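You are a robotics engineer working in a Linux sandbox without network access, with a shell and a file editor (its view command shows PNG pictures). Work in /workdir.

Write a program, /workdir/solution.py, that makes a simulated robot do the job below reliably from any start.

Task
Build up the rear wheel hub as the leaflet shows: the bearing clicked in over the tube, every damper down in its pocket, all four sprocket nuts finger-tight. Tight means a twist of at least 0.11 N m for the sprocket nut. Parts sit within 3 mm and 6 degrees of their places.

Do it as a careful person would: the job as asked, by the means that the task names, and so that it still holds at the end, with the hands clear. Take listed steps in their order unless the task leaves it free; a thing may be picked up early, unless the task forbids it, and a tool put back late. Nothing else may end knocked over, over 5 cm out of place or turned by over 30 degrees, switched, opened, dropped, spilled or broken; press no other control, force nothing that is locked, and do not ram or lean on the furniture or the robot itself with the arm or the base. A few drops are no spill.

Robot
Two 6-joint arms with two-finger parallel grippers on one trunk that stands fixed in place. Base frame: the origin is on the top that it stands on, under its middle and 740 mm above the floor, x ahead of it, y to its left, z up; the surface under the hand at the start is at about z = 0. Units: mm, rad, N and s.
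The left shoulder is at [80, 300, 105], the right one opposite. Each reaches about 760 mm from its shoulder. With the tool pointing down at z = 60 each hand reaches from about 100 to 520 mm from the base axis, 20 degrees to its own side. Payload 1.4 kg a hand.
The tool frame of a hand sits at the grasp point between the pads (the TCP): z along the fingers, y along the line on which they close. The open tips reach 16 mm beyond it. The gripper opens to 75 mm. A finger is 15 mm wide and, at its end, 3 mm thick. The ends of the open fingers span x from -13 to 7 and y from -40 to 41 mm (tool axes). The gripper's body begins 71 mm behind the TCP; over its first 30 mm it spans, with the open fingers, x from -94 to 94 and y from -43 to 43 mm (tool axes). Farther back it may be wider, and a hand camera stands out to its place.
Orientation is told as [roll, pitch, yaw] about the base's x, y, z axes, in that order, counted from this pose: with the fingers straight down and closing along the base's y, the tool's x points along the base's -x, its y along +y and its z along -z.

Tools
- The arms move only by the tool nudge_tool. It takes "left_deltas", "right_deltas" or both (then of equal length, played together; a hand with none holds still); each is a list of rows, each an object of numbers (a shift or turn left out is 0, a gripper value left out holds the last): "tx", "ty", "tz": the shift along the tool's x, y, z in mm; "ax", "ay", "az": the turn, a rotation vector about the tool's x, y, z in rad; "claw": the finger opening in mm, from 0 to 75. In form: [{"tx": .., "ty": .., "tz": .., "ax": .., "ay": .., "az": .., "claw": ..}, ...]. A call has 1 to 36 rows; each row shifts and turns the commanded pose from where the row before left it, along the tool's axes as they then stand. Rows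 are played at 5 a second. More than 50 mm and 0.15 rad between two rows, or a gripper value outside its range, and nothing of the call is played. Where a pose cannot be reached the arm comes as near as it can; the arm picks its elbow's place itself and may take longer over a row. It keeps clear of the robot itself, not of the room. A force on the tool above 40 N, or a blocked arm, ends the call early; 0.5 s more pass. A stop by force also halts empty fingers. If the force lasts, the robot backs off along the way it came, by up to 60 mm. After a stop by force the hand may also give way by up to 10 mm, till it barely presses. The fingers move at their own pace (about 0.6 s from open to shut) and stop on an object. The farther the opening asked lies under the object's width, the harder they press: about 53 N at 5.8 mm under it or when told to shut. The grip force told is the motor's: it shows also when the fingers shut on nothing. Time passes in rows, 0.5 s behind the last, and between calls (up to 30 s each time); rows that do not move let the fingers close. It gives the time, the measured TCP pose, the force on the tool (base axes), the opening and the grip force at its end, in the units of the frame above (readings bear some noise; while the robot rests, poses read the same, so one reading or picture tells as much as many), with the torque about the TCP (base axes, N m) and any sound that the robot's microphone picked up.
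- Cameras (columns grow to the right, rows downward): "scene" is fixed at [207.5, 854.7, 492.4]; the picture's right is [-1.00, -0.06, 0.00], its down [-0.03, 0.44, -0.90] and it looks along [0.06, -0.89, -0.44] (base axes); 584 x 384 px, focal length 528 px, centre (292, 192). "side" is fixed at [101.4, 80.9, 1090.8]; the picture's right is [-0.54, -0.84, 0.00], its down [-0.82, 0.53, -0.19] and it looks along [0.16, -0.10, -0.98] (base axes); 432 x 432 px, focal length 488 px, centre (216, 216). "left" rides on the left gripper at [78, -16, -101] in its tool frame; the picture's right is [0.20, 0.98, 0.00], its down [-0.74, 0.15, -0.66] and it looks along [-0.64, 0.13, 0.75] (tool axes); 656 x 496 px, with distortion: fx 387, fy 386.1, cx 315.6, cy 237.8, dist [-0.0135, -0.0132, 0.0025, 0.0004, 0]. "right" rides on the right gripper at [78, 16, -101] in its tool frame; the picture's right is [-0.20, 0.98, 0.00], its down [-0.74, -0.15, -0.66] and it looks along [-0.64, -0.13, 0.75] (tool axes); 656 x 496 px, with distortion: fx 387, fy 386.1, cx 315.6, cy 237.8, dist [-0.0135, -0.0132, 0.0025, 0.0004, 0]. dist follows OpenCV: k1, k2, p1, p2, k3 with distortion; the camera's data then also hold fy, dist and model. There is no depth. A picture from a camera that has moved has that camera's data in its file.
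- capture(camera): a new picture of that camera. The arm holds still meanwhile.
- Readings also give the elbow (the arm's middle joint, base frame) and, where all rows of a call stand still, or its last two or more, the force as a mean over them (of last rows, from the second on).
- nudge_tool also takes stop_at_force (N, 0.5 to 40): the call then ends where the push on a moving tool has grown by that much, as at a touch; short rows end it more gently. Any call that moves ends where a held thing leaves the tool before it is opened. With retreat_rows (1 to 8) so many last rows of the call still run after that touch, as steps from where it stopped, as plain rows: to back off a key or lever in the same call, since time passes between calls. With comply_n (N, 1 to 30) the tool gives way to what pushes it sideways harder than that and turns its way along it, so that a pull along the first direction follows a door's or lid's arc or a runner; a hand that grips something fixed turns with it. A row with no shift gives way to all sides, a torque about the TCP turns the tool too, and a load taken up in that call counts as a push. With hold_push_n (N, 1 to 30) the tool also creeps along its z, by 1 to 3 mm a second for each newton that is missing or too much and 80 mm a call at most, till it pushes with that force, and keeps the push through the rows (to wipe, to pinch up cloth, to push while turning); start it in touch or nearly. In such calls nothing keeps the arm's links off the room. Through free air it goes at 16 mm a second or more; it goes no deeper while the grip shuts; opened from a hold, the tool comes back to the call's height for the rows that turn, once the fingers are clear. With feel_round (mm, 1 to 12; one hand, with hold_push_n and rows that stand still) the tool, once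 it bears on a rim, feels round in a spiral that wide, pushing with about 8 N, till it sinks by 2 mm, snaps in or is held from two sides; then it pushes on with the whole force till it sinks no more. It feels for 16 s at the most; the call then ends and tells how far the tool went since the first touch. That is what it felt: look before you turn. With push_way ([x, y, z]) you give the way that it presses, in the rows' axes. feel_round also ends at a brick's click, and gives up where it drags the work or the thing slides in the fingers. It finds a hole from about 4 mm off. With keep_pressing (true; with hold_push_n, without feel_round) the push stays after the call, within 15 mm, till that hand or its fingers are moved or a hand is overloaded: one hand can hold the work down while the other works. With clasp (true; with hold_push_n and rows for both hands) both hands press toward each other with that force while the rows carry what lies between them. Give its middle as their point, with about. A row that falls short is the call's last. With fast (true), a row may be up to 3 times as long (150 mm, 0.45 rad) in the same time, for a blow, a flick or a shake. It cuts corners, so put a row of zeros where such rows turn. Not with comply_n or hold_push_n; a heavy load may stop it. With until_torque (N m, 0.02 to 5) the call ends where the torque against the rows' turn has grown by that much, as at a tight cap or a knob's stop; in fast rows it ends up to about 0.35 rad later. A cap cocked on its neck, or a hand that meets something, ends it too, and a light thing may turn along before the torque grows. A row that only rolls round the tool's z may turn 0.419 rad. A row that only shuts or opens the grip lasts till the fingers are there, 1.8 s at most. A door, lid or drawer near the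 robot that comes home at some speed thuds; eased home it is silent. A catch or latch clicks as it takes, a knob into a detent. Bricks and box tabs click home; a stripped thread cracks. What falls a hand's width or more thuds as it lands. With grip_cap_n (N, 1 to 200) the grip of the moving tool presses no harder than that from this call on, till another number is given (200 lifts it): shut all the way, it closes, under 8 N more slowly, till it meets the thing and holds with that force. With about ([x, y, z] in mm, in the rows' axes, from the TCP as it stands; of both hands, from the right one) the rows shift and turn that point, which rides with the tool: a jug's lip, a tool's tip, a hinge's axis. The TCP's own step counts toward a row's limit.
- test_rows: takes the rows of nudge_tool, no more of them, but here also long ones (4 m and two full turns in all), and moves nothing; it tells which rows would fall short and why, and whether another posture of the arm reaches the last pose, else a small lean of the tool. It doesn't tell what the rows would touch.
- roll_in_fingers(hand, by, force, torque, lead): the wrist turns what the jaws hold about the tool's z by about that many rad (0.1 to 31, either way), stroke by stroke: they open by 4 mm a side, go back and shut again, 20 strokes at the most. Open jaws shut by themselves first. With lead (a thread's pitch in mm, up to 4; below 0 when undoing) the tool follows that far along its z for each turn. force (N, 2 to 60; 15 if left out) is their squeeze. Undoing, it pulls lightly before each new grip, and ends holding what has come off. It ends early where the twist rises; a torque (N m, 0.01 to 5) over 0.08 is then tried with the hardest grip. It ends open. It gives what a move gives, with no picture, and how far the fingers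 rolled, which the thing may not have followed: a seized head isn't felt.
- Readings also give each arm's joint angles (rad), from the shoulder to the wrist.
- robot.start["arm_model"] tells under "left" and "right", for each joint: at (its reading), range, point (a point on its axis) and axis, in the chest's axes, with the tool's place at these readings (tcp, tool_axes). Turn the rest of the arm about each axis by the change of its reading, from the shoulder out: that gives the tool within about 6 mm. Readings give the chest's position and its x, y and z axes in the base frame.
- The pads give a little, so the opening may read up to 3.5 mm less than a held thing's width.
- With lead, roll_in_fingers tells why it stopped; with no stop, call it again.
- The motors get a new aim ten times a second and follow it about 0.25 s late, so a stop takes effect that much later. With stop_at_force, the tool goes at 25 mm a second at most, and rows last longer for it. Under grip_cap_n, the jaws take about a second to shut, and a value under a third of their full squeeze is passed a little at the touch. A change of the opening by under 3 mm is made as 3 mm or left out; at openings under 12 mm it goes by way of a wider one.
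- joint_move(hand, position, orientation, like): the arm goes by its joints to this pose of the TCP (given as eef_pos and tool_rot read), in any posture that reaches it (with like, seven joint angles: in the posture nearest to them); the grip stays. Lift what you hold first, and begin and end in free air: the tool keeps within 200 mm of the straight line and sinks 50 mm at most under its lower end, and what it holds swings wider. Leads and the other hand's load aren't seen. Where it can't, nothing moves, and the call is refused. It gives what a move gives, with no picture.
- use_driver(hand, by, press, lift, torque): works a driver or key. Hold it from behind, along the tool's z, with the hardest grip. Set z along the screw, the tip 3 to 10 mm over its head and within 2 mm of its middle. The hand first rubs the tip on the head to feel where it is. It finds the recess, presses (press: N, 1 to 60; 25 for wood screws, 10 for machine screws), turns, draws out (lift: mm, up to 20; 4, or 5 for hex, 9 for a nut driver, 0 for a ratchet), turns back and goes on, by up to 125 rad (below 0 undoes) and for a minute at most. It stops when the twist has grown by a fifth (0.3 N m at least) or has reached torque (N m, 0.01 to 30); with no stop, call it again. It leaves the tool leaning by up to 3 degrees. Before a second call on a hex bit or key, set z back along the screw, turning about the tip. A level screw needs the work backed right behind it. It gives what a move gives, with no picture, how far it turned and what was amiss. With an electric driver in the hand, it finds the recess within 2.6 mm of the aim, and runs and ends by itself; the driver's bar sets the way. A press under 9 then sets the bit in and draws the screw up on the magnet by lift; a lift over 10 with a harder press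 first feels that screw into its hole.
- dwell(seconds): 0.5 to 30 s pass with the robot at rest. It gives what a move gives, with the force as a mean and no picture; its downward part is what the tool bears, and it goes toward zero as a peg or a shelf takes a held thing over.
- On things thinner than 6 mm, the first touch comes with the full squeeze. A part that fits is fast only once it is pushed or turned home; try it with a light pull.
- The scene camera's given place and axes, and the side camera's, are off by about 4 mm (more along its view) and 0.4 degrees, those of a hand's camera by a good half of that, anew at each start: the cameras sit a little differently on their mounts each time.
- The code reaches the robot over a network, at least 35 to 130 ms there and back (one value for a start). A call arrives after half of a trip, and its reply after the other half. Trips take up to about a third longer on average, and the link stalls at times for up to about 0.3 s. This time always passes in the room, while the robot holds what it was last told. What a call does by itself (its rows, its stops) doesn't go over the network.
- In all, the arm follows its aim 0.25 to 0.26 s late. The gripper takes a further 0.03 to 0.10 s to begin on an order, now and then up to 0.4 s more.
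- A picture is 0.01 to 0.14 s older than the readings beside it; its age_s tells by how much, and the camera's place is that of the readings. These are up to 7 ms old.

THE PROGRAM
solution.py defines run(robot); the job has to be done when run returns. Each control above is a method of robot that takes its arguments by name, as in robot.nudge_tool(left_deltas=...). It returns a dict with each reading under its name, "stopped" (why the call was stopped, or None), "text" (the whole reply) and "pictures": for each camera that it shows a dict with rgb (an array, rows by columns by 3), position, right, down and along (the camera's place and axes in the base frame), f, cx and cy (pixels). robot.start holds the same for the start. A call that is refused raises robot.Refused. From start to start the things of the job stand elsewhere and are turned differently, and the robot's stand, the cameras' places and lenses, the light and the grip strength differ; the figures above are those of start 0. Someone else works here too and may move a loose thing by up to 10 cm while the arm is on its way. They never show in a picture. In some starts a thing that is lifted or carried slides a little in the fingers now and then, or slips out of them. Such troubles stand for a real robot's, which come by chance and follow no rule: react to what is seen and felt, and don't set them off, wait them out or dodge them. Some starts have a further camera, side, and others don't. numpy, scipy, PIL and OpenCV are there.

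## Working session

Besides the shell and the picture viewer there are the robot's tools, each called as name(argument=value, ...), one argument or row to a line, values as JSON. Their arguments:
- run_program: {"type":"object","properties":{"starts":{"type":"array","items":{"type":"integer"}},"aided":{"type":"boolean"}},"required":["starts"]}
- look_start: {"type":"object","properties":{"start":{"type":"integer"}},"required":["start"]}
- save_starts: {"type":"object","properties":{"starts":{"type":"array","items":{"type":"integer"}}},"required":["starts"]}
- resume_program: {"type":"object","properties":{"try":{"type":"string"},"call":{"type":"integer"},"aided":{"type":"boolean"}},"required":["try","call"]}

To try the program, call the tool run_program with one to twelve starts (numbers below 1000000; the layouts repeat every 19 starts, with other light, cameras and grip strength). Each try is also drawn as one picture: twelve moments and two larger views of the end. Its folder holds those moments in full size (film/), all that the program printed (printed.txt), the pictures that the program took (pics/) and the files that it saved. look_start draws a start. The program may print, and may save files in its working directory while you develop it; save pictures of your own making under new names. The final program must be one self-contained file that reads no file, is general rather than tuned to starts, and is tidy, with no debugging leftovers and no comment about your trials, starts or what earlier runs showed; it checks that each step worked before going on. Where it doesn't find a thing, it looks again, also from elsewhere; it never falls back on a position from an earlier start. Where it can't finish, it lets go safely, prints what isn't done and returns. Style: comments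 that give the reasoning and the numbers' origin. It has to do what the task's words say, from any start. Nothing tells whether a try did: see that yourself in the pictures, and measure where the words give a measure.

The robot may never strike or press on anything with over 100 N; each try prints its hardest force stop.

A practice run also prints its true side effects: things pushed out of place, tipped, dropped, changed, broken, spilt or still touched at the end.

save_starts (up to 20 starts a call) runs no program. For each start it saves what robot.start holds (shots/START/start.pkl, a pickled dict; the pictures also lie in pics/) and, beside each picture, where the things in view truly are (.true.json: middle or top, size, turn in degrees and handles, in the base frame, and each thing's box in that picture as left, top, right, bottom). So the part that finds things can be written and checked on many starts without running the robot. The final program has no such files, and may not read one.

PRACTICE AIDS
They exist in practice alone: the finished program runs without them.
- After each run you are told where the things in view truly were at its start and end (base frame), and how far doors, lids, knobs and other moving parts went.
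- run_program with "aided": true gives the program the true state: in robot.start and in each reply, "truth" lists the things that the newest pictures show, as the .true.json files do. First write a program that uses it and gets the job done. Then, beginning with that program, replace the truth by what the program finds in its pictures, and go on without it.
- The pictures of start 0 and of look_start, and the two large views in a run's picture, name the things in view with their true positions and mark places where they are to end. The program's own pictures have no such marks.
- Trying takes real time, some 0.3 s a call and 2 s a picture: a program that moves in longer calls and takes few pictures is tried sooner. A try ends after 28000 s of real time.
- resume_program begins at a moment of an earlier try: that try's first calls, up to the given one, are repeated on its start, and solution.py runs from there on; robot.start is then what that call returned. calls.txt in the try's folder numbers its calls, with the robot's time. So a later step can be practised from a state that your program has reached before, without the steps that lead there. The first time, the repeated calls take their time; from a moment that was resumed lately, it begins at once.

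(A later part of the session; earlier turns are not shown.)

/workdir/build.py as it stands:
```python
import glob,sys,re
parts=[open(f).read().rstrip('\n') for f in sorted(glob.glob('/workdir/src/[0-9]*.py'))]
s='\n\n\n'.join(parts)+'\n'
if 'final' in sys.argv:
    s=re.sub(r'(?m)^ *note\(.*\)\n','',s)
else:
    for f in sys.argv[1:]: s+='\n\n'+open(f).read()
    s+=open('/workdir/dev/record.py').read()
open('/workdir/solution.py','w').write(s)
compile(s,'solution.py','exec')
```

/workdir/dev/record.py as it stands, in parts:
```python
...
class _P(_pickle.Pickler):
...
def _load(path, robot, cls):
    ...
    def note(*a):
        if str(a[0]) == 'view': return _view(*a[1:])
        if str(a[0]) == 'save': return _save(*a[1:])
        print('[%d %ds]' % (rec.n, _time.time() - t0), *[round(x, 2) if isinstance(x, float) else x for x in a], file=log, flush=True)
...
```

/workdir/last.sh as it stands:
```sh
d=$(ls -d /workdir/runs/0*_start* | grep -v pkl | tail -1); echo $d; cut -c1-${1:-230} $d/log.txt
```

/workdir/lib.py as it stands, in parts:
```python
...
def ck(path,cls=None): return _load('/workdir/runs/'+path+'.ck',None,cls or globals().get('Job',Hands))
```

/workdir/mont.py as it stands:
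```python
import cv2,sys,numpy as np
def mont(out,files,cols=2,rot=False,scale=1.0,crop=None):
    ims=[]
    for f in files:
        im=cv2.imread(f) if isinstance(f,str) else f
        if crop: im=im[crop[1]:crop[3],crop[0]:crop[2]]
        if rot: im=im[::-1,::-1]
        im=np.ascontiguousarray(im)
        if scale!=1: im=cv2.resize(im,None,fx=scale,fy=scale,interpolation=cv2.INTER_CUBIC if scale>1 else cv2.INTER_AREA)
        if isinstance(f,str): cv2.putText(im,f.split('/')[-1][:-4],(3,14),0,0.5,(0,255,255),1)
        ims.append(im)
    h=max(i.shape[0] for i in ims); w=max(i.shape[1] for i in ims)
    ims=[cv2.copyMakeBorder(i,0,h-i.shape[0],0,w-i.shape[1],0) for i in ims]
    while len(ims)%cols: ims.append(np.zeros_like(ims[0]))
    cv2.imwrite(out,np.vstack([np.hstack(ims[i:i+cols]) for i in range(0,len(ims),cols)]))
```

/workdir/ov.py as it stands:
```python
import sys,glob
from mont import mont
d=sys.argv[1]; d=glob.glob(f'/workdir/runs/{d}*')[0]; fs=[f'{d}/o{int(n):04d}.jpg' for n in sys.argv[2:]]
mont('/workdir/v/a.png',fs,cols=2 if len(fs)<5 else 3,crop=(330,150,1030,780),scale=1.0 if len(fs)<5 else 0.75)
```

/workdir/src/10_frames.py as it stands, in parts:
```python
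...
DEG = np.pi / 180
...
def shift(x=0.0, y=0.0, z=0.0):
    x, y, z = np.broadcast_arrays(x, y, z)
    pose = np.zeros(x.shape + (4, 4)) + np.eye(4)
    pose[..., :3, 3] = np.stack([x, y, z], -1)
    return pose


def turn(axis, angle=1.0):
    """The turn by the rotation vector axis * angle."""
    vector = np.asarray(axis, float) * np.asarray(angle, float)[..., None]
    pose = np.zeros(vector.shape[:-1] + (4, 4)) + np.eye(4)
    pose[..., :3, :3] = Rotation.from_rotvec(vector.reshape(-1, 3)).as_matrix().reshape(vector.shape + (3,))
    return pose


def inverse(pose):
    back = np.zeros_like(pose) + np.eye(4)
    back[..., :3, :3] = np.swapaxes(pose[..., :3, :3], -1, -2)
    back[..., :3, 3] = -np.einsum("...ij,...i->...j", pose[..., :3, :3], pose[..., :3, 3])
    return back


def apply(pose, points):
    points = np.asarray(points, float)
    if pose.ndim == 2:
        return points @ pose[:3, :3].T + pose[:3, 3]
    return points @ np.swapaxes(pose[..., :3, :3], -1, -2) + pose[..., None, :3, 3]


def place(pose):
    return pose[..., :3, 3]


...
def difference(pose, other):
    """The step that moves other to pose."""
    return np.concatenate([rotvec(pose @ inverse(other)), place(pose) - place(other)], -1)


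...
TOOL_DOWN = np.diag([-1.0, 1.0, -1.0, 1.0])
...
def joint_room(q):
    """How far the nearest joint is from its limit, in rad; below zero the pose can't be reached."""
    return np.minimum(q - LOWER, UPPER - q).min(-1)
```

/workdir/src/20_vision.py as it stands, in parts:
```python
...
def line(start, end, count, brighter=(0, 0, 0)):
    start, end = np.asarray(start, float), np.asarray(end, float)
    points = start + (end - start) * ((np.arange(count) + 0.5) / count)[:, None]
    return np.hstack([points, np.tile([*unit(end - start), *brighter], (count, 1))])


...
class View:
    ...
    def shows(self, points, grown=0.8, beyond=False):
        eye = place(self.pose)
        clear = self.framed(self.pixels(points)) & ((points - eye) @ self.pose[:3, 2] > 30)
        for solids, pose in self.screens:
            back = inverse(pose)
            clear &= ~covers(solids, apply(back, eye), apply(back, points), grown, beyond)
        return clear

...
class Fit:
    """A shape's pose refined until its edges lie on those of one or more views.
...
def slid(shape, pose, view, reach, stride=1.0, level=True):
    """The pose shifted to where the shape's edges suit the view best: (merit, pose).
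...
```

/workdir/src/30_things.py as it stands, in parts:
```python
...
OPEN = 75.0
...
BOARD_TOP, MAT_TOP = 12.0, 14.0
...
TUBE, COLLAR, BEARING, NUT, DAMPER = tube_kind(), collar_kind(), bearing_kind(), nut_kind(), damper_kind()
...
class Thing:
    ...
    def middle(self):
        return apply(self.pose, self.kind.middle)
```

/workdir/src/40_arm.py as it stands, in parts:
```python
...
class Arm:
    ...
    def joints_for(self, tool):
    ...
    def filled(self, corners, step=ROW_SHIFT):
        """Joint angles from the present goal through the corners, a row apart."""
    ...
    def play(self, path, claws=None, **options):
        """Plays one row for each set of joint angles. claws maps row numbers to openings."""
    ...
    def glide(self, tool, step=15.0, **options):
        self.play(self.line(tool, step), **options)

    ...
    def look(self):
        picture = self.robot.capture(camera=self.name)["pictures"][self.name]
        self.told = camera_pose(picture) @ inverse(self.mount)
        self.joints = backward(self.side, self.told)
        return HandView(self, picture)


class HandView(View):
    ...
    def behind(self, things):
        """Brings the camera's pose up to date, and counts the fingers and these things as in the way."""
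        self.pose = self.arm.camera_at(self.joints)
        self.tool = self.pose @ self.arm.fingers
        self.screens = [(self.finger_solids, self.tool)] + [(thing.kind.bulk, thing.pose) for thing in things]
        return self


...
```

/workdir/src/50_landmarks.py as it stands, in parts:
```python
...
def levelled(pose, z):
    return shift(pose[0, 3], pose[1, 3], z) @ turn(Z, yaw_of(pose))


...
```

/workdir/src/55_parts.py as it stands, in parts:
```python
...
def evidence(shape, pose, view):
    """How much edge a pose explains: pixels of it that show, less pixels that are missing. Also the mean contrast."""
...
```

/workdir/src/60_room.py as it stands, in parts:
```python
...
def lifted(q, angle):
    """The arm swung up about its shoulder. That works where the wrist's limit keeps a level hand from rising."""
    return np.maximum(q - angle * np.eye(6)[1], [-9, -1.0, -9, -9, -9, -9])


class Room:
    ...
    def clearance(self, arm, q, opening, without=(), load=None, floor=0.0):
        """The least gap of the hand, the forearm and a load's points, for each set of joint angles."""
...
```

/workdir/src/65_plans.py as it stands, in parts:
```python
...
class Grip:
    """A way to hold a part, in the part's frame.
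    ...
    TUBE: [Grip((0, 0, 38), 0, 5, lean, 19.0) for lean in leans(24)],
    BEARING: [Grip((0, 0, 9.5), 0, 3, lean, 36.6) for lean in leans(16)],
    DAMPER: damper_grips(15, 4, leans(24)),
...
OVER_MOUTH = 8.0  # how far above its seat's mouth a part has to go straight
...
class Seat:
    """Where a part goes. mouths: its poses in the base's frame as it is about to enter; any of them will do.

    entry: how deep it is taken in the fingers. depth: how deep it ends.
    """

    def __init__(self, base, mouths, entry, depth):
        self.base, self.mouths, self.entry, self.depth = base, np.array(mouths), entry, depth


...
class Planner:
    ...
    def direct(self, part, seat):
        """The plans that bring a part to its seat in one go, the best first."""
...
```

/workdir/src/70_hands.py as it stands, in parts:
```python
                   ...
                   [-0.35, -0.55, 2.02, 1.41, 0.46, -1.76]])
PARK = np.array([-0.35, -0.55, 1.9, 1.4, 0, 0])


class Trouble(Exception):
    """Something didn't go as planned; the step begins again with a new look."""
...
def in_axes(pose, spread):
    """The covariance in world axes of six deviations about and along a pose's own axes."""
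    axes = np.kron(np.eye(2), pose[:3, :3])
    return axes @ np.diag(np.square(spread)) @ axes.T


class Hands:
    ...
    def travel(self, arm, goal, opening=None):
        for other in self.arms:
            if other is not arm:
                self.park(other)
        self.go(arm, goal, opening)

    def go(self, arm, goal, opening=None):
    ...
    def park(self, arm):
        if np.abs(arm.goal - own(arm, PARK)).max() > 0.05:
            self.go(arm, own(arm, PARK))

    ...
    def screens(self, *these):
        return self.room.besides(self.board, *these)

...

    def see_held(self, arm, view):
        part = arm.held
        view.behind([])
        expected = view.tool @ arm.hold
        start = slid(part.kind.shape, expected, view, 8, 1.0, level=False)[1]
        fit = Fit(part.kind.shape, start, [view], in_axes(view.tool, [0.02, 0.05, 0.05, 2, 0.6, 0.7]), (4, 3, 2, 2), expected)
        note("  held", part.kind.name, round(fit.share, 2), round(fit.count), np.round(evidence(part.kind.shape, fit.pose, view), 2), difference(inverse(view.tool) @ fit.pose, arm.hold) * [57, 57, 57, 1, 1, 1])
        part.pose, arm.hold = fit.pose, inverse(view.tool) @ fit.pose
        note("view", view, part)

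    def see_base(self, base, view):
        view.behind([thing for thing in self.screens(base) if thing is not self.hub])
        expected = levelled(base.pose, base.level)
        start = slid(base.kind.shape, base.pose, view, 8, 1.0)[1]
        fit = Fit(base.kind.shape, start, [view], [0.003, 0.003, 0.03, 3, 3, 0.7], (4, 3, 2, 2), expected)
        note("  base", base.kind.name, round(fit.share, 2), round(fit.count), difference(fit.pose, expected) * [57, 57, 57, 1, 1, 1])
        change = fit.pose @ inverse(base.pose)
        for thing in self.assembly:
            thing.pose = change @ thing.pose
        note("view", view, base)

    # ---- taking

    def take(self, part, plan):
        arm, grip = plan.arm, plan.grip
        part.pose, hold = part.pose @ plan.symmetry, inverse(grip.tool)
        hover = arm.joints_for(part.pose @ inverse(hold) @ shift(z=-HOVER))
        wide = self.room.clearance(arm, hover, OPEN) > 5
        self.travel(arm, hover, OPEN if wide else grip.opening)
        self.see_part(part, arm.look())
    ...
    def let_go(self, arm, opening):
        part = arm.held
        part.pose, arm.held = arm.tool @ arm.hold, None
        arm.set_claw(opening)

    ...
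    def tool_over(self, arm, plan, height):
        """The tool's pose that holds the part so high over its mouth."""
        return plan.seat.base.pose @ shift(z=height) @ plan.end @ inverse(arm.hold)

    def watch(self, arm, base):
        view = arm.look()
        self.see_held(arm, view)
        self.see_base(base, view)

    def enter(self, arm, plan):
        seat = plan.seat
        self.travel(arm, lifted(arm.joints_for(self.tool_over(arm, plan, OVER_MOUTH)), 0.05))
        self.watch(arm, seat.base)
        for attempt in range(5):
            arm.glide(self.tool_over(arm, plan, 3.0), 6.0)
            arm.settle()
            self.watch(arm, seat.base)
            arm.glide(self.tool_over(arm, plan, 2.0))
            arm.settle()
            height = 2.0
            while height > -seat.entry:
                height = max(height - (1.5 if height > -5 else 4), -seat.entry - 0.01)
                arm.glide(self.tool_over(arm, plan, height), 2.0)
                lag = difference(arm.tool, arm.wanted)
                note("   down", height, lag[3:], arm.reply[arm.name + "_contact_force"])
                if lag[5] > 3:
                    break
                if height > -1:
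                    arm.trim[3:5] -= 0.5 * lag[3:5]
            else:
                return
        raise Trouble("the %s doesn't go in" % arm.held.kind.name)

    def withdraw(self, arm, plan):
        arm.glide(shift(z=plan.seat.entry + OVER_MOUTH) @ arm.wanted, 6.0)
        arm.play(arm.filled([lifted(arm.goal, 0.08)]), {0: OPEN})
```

```bash
cd /workdir
python3 - <<'E'
import re
s=open('src/70_hands.py').read()
i=s.index("    def see_held(")
s=s[:i]+'''    def see_held(self, arm, view):
        part = arm.held
        view.behind([])
        expected = view.tool @ arm.hold
        start = slid(part.kind.shape, expected, view, 8, 1.0, level=False)[1]
        fit = Fit(part.kind.shape, start, [view], in_axes(view.tool, [0.02, 0.05, 0.05, 2, 0.6, 0.7]), (4, 3, 2, 2), expected)
        note("  held", part.kind.name, round(fit.share, 2), round(fit.count), np.round(evidence(part.kind.shape, fit.pose, view), 2), difference(inverse(view.tool) @ fit.pose, arm.hold) * [57, 57, 57, 1, 1, 1])
        part.pose, arm.hold = fit.pose, inverse(view.tool) @ fit.pose
        note("view", view, part)

    def fit_base(self, base, view, flex=0.0):
        """Where a thing of the assembly shows. flex: how far the arm is bent up by a touch, unread."""
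        above = self.assembly[self.assembly.index(base) + 1:]
        view.behind([thing for thing in self.screens(*self.assembly) + above])
        expected = shift(z=-flex) @ levelled(base.pose, base.level)
        start = slid(base.kind.shape, shift(z=-flex) @ base.pose, view, 8, 1.0)[1]
        give = 0.003 + 0.008 * flex
        fit = Fit(base.kind.shape, start, [view], [give, give, 0.03, 3, 3, 0.7 + flex], (4, 3, 2, 2), expected)
        note("  base", base.kind.name, round(fit.share, 2), round(fit.count), difference(fit.pose, levelled(base.pose, base.level)) * [57, 57, 57, 1, 1, 1])
        note("view", view, Thing(base.kind, fit.pose))
        return fit

    def see_base(self, base, view):
        change = self.fit_base(base, view).pose @ inverse(base.pose)
        for thing in self.assembly:
            thing.pose = change @ thing.pose

''' + s[s.index("    # ---- taking"):s.index("    def watch(")] + '''    def watch(self, arm, base):
        view = arm.look()
        self.see_held(arm, view)
        self.see_base(base, view)

    def standing(self, arm, plan):
        """The step from the mouth to where the held part is, while it may be touching."""
        view = arm.look()
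        self.see_held(arm, view)
        lag = max(place(arm.tool)[2] - place(arm.wanted)[2], 0)
        base = self.fit_base(plan.seat.base, view, FLEX * lag).pose
        step = difference(arm.held.pose, base @ plan.end)
        note("   stands", step * [57, 57, 57, 1, 1, 1], "lag", difference(arm.tool, arm.wanted)[3:], arm.reply[arm.name + "_contact_force"])
        return step

    def twist(self, arm, axis, most):
        """Turned to and fro on a rim, a round part rolls toward the hole's middle."""
        angles = most * np.array([1, 2, 3, 2, 1, 0, -1, -2, -3, -2, -1, 0]) / 3
        path = arm.joints_for(shift(*axis) @ turn(Z, angles) @ shift(*-axis) @ arm.wanted)
        arm.play(path[joint_room(path) > 0.02])

    def enter(self, arm, plan):
        """Each move ends up to a millimetre off, more than most seats allow. So it pecks, looks and corrects."""
        seat = plan.seat
        self.travel(arm, lifted(arm.joints_for(self.tool_over(arm, plan, OVER_MOUTH)), 0.05))
        self.watch(arm, seat.base)
        arm.play(np.vstack([arm.line(self.tool_over(arm, plan, OVER_MOUTH))[-1:], arm.joints_for(self.tool_over(arm, plan, 3.0))]))
        self.watch(arm, seat.base)
        aim = shift(*difference(arm.wanted, arm.tool)[3:5]) @ self.tool_over(arm, plan, 0)
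        probe = min(seat.entry, 6.0)
        for attempt in range(10):
            heights = np.r_[[4.0] if attempt else [], 2.5, 2.5, np.linspace(0.5, -probe, 4)]
            arm.play(arm.joints_for(shift(z=heights) @ aim))
            step = self.standing(arm, plan)
            if step[5] > -0.5 * probe and np.linalg.norm(step[3:5]) < 2.5:
                self.twist(arm, place(arm.held.pose), seat.twist)
                step = self.standing(arm, plan)
            if step[5] < -0.5 * probe:
                if seat.entry == probe:
                    return
                arm.glide(shift(z=probe - seat.entry) @ arm.wanted, 3.0)
                step = self.standing(arm, plan)
                if step[5] < 3 - seat.entry:
                    return
            arm.glide(shift(z=2.5) @ aim, 5.0)
            aim = shift(*-0.8 * step[3:5]) @ aim
        raise Trouble("the %s doesn't go in" % arm.held.kind.name)

    def withdraw(self, arm, plan):
        arm.glide(shift(z=plan.seat.entry + OVER_MOUTH) @ arm.wanted, 6.0)
        arm.play(arm.filled([lifted(arm.goal, 0.08)]), {0: OPEN})
'''
s=s.replace('''PARK = np.array([-0.35, -0.55, 1.9, 1.4, 0, 0])
''','''PARK = np.array([-0.35, -0.55, 1.9, 1.4, 0, 0])
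FLEX = 0.3  # the joints give 2.2 N/mm and the links 7 N/mm: for each mm of lag that is read, the links bend by this
''')
open('src/70_hands.py','w').write(s)
s=open('src/65_plans.py').read()
s=s.replace('''entry: how deep it is taken in the fingers. depth: how deep it ends.''','''entry: how deep it is taken in the fingers. depth: how deep it ends. twist: how far it may be turned to find its way.''')
s=s.replace('''entry, depth):
        self.base, self.mouths, self.entry, self.depth = base, np.array(mouths), entry, depth''','''entry, depth, twist):
        self.base, self.mouths, self.entry, self.depth, self.twist = base, np.array(mouths), entry, depth, twist * DEG''')
s=s.replace("BEARING: [Grip((0, 0, 9.5), 0, 3, lean","BEARING: [Grip((0, 0, 10), 0, 2.5, lean")
open('src/65_plans.py','w').write(s)
E
cat > dev/e3.py <<'E'
def rnd(z): return shift(z=z) @ turn(Z, np.arange(24) * 15 * DEG)
def four(z): return shift(z=z) @ turn(Z, np.arange(4) * 90 * DEG)
def run(robot):
    H = _load('/workdir/runs/016_start2/pressed.ck', robot, Hands)
    of = lambda k: [t for t in H.room.things if t.kind is k and t not in H.assembly]
    H.hub.level = MAT_TOP
    b = of(BEARING)[0]; b.pose = H.hub.pose @ shift(z=56); H.assembly.append(b)
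    pockets = list(four(70))
    for k in range(4):
        seat = Seat(H.hub, pockets, 9, 22, 2)
        plan, part = min(((p, part) for part in of(DAMPER) for p in H.planner.direct(part, seat)[:1]), key=lambda x: x[0].cost); arm = plan.arm
        note('PLAN', part.kind.name, arm.name, plan.grip.lean / DEG, plan.cost)
        H.take(part, plan); H.enter(arm, plan); H.let_go(arm, plan.grip.width + 5); H.withdraw(arm, plan)
        pockets = [p for p in pockets if np.abs(p - plan.end).max() > 0.1]
        part.pose = H.hub.pose @ shift(z=-22) @ plan.end
        H.assembly.append(part); v = arm.look(); H.see_base(seat.base, v); note('view', v, part); note('save', H, 'damper%d' % k)
E
python3 build.py dev/e3.py
```

```text
(no output)
```

resume_program(
  try="016_start2",
  call=176,
)

```text
start 2: the program ran to its end; ended at 232 s after 50 calls; force stops 0; side effects: none; picture: runs/019_start2/film.png
truly, at the start (base frame, mm): long distance tube middle [158.0, 65.0, 22.0], turned -9.0 degrees; black rubber damper middle [431.0, -15.0, 22.0], turned 162.0 degrees; black rubber damper middle [448.0, -117.0, 22.0], turned -152.0 degrees; black rubber damper middle [445.0, -228.0, 22.0], turned 149.0 degrees; black rubber damper middle [307.0, -295.0, 22.0], turned -122.0 degrees; sprocket carrier middle [280.0, 220.0, 33.0], turned -90.0 degrees; gold sprocket middle [392.0, 332.0, 29.0], turned -90.0 degrees; short black axle collar middle [223.0, -241.0, 24.0], turned -22.0 degrees; orange wheel bearing middle [127.0, -122.0, 6.0], turned -49.0 degrees; sprocket nut middle [323.0, -109.0, 19.0], turned 165.0 degrees; sprocket nut middle [422.0, 146.0, 19.0], turned 130.0 degrees; sprocket nut middle [119.0, -3.0, 7.0], turned -15.0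 degrees; sprocket nut middle [299.0, -231.0, 19.0], turned 25.0 degrees; rear wheel hub middle [315.0, 60.0, 49.0], turned -90.0 degrees; hub parts board middle [350.0, 60.0, 13.0], turned -90.0 degrees; hub leaflet middle [628.0, 82.0, 133.0], turned -90.0 degrees
truly, at the end (base frame, mm): long distance tube middle [315.0, 60.0, 48.0], turned -74.0 degrees; black rubber damper middle [276.0, 60.0, 72.0], turned 180.0 degrees; black rubber damper middle [448.0, -117.0, 22.0], turned -152.0 degrees; black rubber damper middle [316.0, 21.0, 72.0], turned -89.0 degrees; black rubber damper middle [307.0, -295.0, 22.0], turned -122.0 degrees; sprocket carrier middle [280.0, 220.0, 33.0], turned -90.0 degrees; gold sprocket middle [392.0, 332.0, 29.0], turned -90.0 degrees; short black axle collar middle [223.0, -241.0, 24.0], turned -22.0 degrees; orange wheel bearing middle [315.0, 60.0, 76.0], turned 149.0 degrees; sprocket nut middle [323.0, -109.0, 19.0], turned 165.0 degrees; sprocket nut middle [422.0, 146.0, 19.0], turned 130.0 degrees; sprocket nut middle [119.0, -3.0, 7.0], turned -15.0 degrees; sprocket nut middle [299.0, -231.0, 19.0], turned 25.0 degrees; rear wheel hub middle [315.0, 60.0, 49.0], turned -90.0 degrees; hub parts board middle [350.0, 60.0, 13.0], turned -90.0 degrees; hub leaflet middle [628.0, 82.0, 133.0], turned -90.0 degrees
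^^^^^^^^^^^^^^^^^^^^^^^^^^^^^^^^^^^^^^^^^^^^^^^^^^^^^^^^^^^^^^^^^^^^^^^^^^
ValueError: min() iterable argument is empty
```

```bash
cd /workdir; ./last.sh 200 | grep -v 'mean force: [^/]*$'
```

```text
/workdir/runs/019_start2
[176 1s] PLAN damper right 0.0 3.51
[181 10s]   see damper 322 0.88 True [-0.01 -0.    0.   -3.43  1.4   1.13] z 12.88
[189 21s]   took damper 28.9 60.6 [-0.    0.   -0.    0.25 -0.49 -0.1 ] [-0.    0.   -0.   -0.18 -0.39  0.29]
[190 24s]   lifted 28.9 [-0.   -0.   -0.    0.41  0.54 -0.6 ]
[193 34s]   held damper 0.59 97 [245.02   0.75] [ 0.83 -0.35  1.37 -0.12 -0.13  0.3 ]
[193 34s]   base hub 0.79 108 [-0.02 -0.04 -0.16  1.09 -1.12  0.02]
[195 38s]   held damper 0.62 106 [257.83   0.77] [ 0.21  0.12  0.04  0.05 -0.02 -0.07]
[195 38s]   base hub 0.83 121 [-0.07 -0.07  0.15 -0.16 -0.27  0.47]
[197 43s]   held damper 0.48 80 [149.61   0.61] [-0.94  0.86  0.33  1.    0.45 -0.15]
[197 43s]   base hub 0.82 127 [-0.12 -0.11 -0.04  0.7  -0.06  0.8 ]
[197 43s]    stands [-1.   -0.59 -0.34  1.42 -0.72 -5.44] lag [1.74 1.02 0.71] [-2.8, -4.1, -2.4]
[199 46s]   held damper 0.53 88 [167.55   0.64] [ 0.76 -1.2  -0.52 -1.37 -0.39  0.45]
[199 46s]   base hub 0.8 125 [-0.08 -0.06 -0.03 -0.03 -0.01  0.94]
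[199 46s]    stands [-0.1   0.44  0.15  0.07 -0.43 -9.45] lag [0.99 0.69 0.34] [2.4, 3.5, 1.6]
[203 52s]   base hub 0.84 153 [ 0.01 -0.06  0.08 -0.66  0.55  0.81]
[203 53s] checkpoint damper0
[203 54s] PLAN damper right -8.0 4.68
[206 59s]   see damper 273 0.91 True [-0.   -0.    0.   -2.77  1.43 -0.76] z 12.19
[212 69s]   took damper 28.9 59.6 [-0.    0.    0.01 -0.73  0.08  0.99] [-0.    0.    0.   -0.69  0.59 -0.31]
[213 71s]   lifted 28.9 [-0.    0.    0.    0.73  0.37  0.15]
[216 76s]   held damper 0.67 75 [180.51   0.77] [ 0.14 -0.42 -1.06 -2.02 -0.21  0.4 ]
[216 76s]   base hub 0.8 128 [ 0.11 -0.07 -0.17  0.56  0.95  0.35]
[218 80s]   held damper 0.69 77 [144.17   0.7 ] [-0.13  0.05 -0.08 -0.14  0.06  0.23]
[218 80s]   base hub 0.77 114 [ 0.   -0.09 -0.17  0.11 -0.06  0.22]
[220 85s]   held damper 0.56 63 [120.23   0.64] [-0.29  0.2  -0.57  0.36 -0.14 -0.52]
[220 85s]   base hub 0.77 110 [ 0.01 -0.25  0.13 -0.66  0.69  0.17]
[220 85s]    stands [-0.28  0.58  0.46  0.77 -1.13 -4.85] lag [ 1.74 -1.27  0.82] [1.2, 3.4, 1.4]
[222 90s]   held damper 0.62 69 [140.46   0.68] [-0.39  0.17  0.55  0.78  0.4  -0.29]
[222 90s]   base hub 0.78 116 [ 0.   -0.27  0.18 -0.62  0.66 -0.06]
[222 90s]    stands [-0.42  1.07 -0.08  0.11 -0.9  -7.16] lag [ 1.36 -0.23  1.09] [-1.7, -3.0, -1.4]
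[226 98s]   base hub 0.81 163 [ 0.02 -0.13  0.4  -1.37  0.75  0.34]
[226 99s] checkpoint damper1
[226 99s] Traceback (most recent call last):
  File "solution.py", line 1666, in run
    try: _run(rec)
         ~~~~^^^^^
  File "solution.py", line 1594, in run
    plan, part = min(((p, part) for part in of(DAMPER) for p in H.planner.direct(part, seat)[:1]), key=lambda x: x[0].cost); arm = plan.arm
                 ~~~^^^^^^^^^^^^^^^^^^^^^^^^^^^^^^^^^^^^^^^^^^^^^^^^^^^^^^^^^^^^^^^^^^^^^^^^^^^^^^^^^^^^^^^^^^^^^^^^^^^^^^^
ValueError: min() iterable argument is empty

[226 99s] end
```

```bash
cd /workdir; cat > t9.py <<'E'
exec(open('lib.py').read())
H=ck('019_start2/damper1')
def four(z): return shift(z=z) @ turn(Z, np.arange(4) * 90 * DEG)
of = lambda k: [t for t in H.room.things if t.kind is k and t not in H.assembly]
for entry in (9,8,7):
  for m in four(70):
    seat=Seat(H.hub,[m],entry,22,2)
    print(entry,apply(H.hub.pose@m,DAMPER.middle).round(),[[(p.arm.name,round(p.grip.lean/DEG),round(p.cost,1)) for p in H.planner.direct(d,seat)[:1]] for d in of(DAMPER)])
E
python3 t9.py; python3 ov.py 019 197 199 222 226
```

```text
9 [353.  64.  94.] [[], []]
9 [315. 102.  94.] [[], []]
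9 [277.  64.  94.] [[('right', -8, np.float64(5.6))], [('right', -8, np.float64(4.8))]]
9 [315.  26.  94.] [[('right', 0, np.float64(4.1))], [('right', 0, np.float64(3.6))]]
8 [353.  64.  94.] [[('right', -16, np.float64(4.6))], [('right', -16, np.float64(5.9))]]
8 [315. 102.  94.] [[('right', 16, np.float64(5.4))], [('right', 16, np.float64(5.4))]]
8 [277.  64.  94.] [[('right', -8, np.float64(4.6))], [('right', -8, np.float64(3.8))]]
8 [315.  26.  94.] [[('right', -8, np.float64(3.1))], [('right', 0, np.float64(3.2))]]
7 [353.  64.  94.] [[('right', -16, np.float64(3.7))], [('right', -16, np.float64(5.0))]]
7 [315. 102.  94.] [[('right', 16, np.float64(5.0))], [('right', 16, np.float64(5.0))]]
7 [277.  64.  94.] [[('right', -8, np.float64(4.2))], [('right', -8, np.float64(3.5))]]
7 [315.  26.  94.] [[('right', -8, np.float64(2.8))], [('right', 0, np.float64(3.1))]]
```

View /workdir/v/a.png

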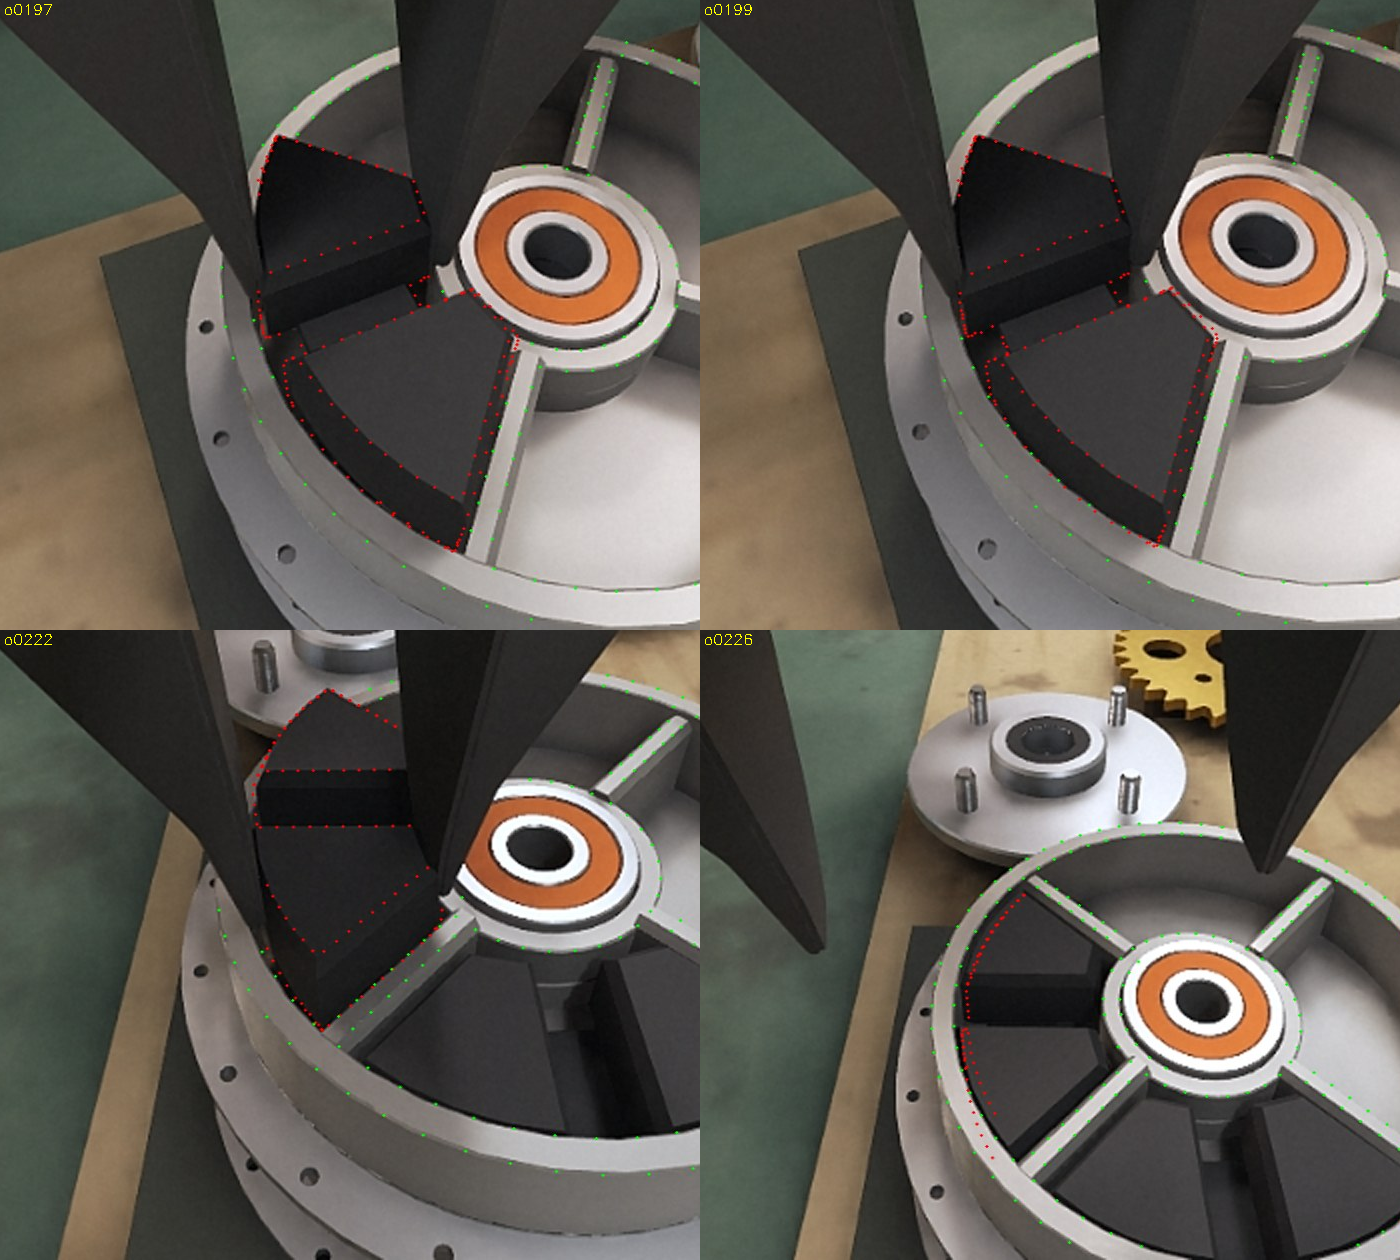

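```bash
cd /workdir; cat > dev/e3.py <<'E'
def rnd(z): return shift(z=z) @ turn(Z, np.arange(24) * 15 * DEG)
def four(z): return shift(z=z) @ turn(Z, np.arange(4) * 90 * DEG)
def run(robot):
    H = _load('/workdir/runs/019_start2/damper1.ck', robot, Hands)
    of = lambda k: [t for t in H.room.things if t.kind is k and t not in H.assembly]
    pockets = [p for p in four(70) if all(np.linalg.norm(apply(H.hub.pose @ p, DAMPER.middle)[:2] - t.middle[:2]) > 20 for t in H.assembly)]
    for k in range(2, 4):
        seat = Seat(H.hub, pockets, 8, 22, 2)
        plan, part = min(((p, part) for part in of(DAMPER) for p in H.planner.direct(part, seat)[:1]), key=lambda x: x[0].cost); arm = plan.arm
        note('PLAN', part.kind.name, arm.name, plan.grip.lean / DEG, plan.cost)
        H.take(part, plan); H.enter(arm, plan); H.let_go(arm, plan.grip.width + 5); H.withdraw(arm, plan)
        pockets = [p for p in pockets if np.abs(p - plan.end).max() > 0.1]
        part.pose = H.hub.pose @ shift(z=-22) @ plan.end
        H.assembly.append(part); v = arm.look(); H.see_base(seat.base, v); note('view', v, part); note('save', H, 'damper%d' % k)
    part = H.carrier; seat = Seat(H.hub, four(70), 12, 17, 2)
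    plan = H.planner.direct(part, seat)[0]; arm = plan.arm
    note('PLAN', part.kind.name, arm.name, plan.grip.lean / DEG, plan.cost)
    H.take(part, plan); H.see_held(arm, arm.look()); note('save', H, 'carrier_taken')
    H.go(arm, lifted(arm.joints_for(H.tool_over(arm, plan, 8)), 0.12)); H.watch(arm, H.hub)
    right = H.arms[0]
    for yaw, lean in ((45, 45), (60, 40)):
        tool = turn(Z, yaw * DEG) @ turn(Y, -lean * DEG) @ TOOL_DOWN
        tool[:3, 3] = place(H.hub.pose) + [0, 0, 140] - 170 * turn(Z, yaw * DEG)[:3, 0]
        q = right.joints_for(tool); note(q, joint_room(q), H.room.clearance(right, q, OPEN))
        H.go(right, q); v = right.look(); note('view', v, part); note('view', v, H.hub)
    H.park(right); note('save', H, 'looked')
E
python3 build.py dev/e3.py
```

```text
(no output)
```

resume_program(
  try="019_start2",
  call=226,
)

```text
start 2: the program ran to its end; ended at 318 s after 70 calls; force stops 0; side effects: rh carrier is still touched; picture: runs/020_start2/film.png
truly, at the start (base frame, mm): long distance tube middle [158.0, 65.0, 22.0], turned -9.0 degrees; black rubber damper middle [431.0, -15.0, 22.0], turned 162.0 degrees; black rubber damper middle [448.0, -117.0, 22.0], turned -152.0 degrees; black rubber damper middle [445.0, -228.0, 22.0], turned 149.0 degrees; black rubber damper middle [307.0, -295.0, 22.0], turned -122.0 degrees; sprocket carrier middle [280.0, 220.0, 33.0], turned -90.0 degrees; gold sprocket middle [392.0, 332.0, 29.0], turned -90.0 degrees; short black axle collar middle [223.0, -241.0, 24.0], turned -22.0 degrees; orange wheel bearing middle [127.0, -122.0, 6.0], turned -49.0 degrees; sprocket nut middle [323.0, -109.0, 19.0], turned 165.0 degrees; sprocket nut middle [422.0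, 146.0, 19.0], turned 130.0 degrees; sprocket nut middle [119.0, -3.0, 7.0], turned -15.0 degrees; sprocket nut middle [299.0, -231.0, 19.0], turned 25.0 degrees; rear wheel hub middle [315.0, 60.0, 49.0], turned -90.0 degrees; hub parts board middle [350.0, 60.0, 13.0], turned -90.0 degrees; hub leaflet middle [628.0, 82.0, 133.0], turned -90.0 degrees
truly, at the end (base frame, mm): black rubber damper middle [276.0, 60.0, 72.0], turned 180.0 degrees; black rubber damper middle [316.0, 98.0, 72.0], turned 91.0 degrees; black rubber damper middle [316.0, 21.0, 72.0], turned -89.0 degrees; black rubber damper middle [355.0, 59.0, 72.0], turned -1.0 degrees; sprocket carrier middle [306.0, 61.0, 153.0], turned -180.0 degrees; gold sprocket middle [392.0, 332.0, 29.0], turned -90.0 degrees; short black axle collar middle [223.0, -241.0, 24.0], turned -22.0 degrees; orange wheel bearing middle [315.0, 60.0, 76.0], turned 149.0 degrees; sprocket nut middle [323.0, -109.0, 19.0], turned 165.0 degrees; sprocket nut middle [422.0, 146.0, 19.0], turned 130.0 degrees; sprocket nut middle [119.0, -3.0, 7.0], turned -15.0 degrees; sprocket nut middle [299.0, -231.0, 19.0], turned 25.0 degrees; rear wheel hub middle [315.0, 60.0, 49.0], turned -90.0 degrees; hub parts board middle [350.0, 60.0, 13.0], turned -90.0 degrees; hub leaflet middle [628.0, 82.0, 133.0], turned -90.0 degrees
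```

```bash
cd /workdir; ./last.sh 200 | grep -v 'mean force: [^/]*$' | grep -v ' held damper\| base hub'; ls runs/020*/o*
```

```text
/workdir/runs/020_start2
[226 0s] PLAN damper right -16.0 4.62
[229 8s]   see damper 209 0.8 True [-0.    0.   -0.    0.37  1.54  0.63] z 13.72
[233 14s]   took damper 28.9 59.9 [ 0.   -0.    0.    0.2  -0.4  -0.02] [-0.   0.  -0.  -0.1 -0.3  0.1]
[234 17s]   lifted 28.9 [ 0.01  0.    0.    0.51  0.82 -0.23]
[241 34s]    stands [ 0.44  0.05  0.25  2.37  0.55 -7.73] lag [ 0.31 -1.4  -0.77] [3.8, 3.0, 0.5]
[243 38s]    stands [  0.77  -0.35   0.23   3.01   1.51 -10.11] lag [ 0.46 -1.02 -0.3 ] [6.5, 7.7, 1.3]
[247 48s] checkpoint damper2
[247 48s] PLAN damper right 16.0 5.55
[250 56s]   see damper 229 0.79 True [ 0.   -0.    0.01 -0.97  1.86  0.03] z 12.95
[258 67s]   took damper 29.2 60.1 [-0.    0.    0.    0.09  0.29 -0.47] [ 0.    0.   -0.    0.4  -0.1  -0.21]
[259 71s]   lifted 29.2 [-0.    0.01  0.   -0.05 -1.02 -1.09]
[266 97s]    stands [-0.24  0.08  0.34  1.41 -0.69 -5.35] lag [1.11 0.56 0.19] [1.5, 3.6, 1.2]
[268 102s]    stands [-0.24 -0.47 -0.22  1.12 -0.39 -6.26] lag [1.37 0.82 1.23] [3.6, 7.8, 2.2]
[272 115s] checkpoint damper3
[272 115s] PLAN carrier left -4.0 1.67
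[277 126s]   see carrier 0.79 128.15 [-0.   -0.   -0.    0.17 -0.34  0.17]
[283 135s]   took carrier 49.6 59.8 [-0.    0.   -0.    0.04 -0.44 -0.05] [ 0.    0.   -0.    0.02 -0.    0.02]
[284 139s]   lifted 49.6 [-0.   -0.   -0.01  0.76 -0.44 -2.55]
[285 141s]   held carrier 0.74 107 [418.64   0.77] [ 0.25 -0.16  0.04  0.05  0.25 -0.36]
[285 141s] checkpoint carrier_taken
[288 150s]   held carrier 0.74 108 [394.54   0.75] [ 0.04  0.14 -0.16  0.11 -0.02 -0.12]
[288 150s] [ 1.13 -0.49  2.23  0.66 -0.23 -0.25] 0.83 35.0
[291 157s] [ 0.81 -0.43  2.16  0.74  0.17  0.19] 0.79 35.0
[296 166s] checkpoint looked
[296 166s] end
runs/020_start2/o0237.jpg
runs/020_start2/o0239.jpg
runs/020_start2/o0241.jpg
runs/020_start2/o0243.jpg
runs/020_start2/o0247.jpg
runs/020_start2/o0262.jpg
runs/020_start2/o0264.jpg
runs/020_start2/o0266.jpg
runs/020_start2/o0268.jpg
runs/020_start2/o0272.jpg
runs/020_start2/o0285.jpg
runs/020_start2/o0288.jpg
runs/020_start2/o0291.jpg
runs/020_start2/o0294.jpg
```

```bash
cd /workdir; python3 - <<'E'
from mont import mont
mont('v/a.png',['runs/020_start2/o%04d.jpg'%n for n in (272,288,291,294)],cols=2,crop=(200,60,1112,780),scale=0.8)
E
grep "base hub" runs/020_start2/log.txt | tail -8
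```

```text
[243 38s]   base hub 0.81 119 [ 0.07 -0.04  0.21 -0.89  0.68  0.  ]
[247 47s]   base hub 0.85 139 [-0.02 -0.09 -0.02 -0.21 -0.09  0.1 ]
[262 87s]   base hub 0.82 130 [ 0.   -0.05 -0.12  1.46 -2.45  0.48]
[264 91s]   base hub 0.82 119 [ 0.01 -0.08  0.03 -0.24  0.42  0.56]
[266 97s]   base hub 0.84 113 [-0.02 -0.09  0.12 -1.    0.26  0.87]
[268 102s]   base hub 0.81 111 [-0.02 -0.23  0.1  -0.65  0.02  0.91]
[272 114s]   base hub 0.79 156 [-0.02 -0.11  0.25 -0.95  0.48  1.24]
[288 150s]   base hub 0.83 15 [ 0.   -0.   -0.05  2.01  1.18  0.23]
```

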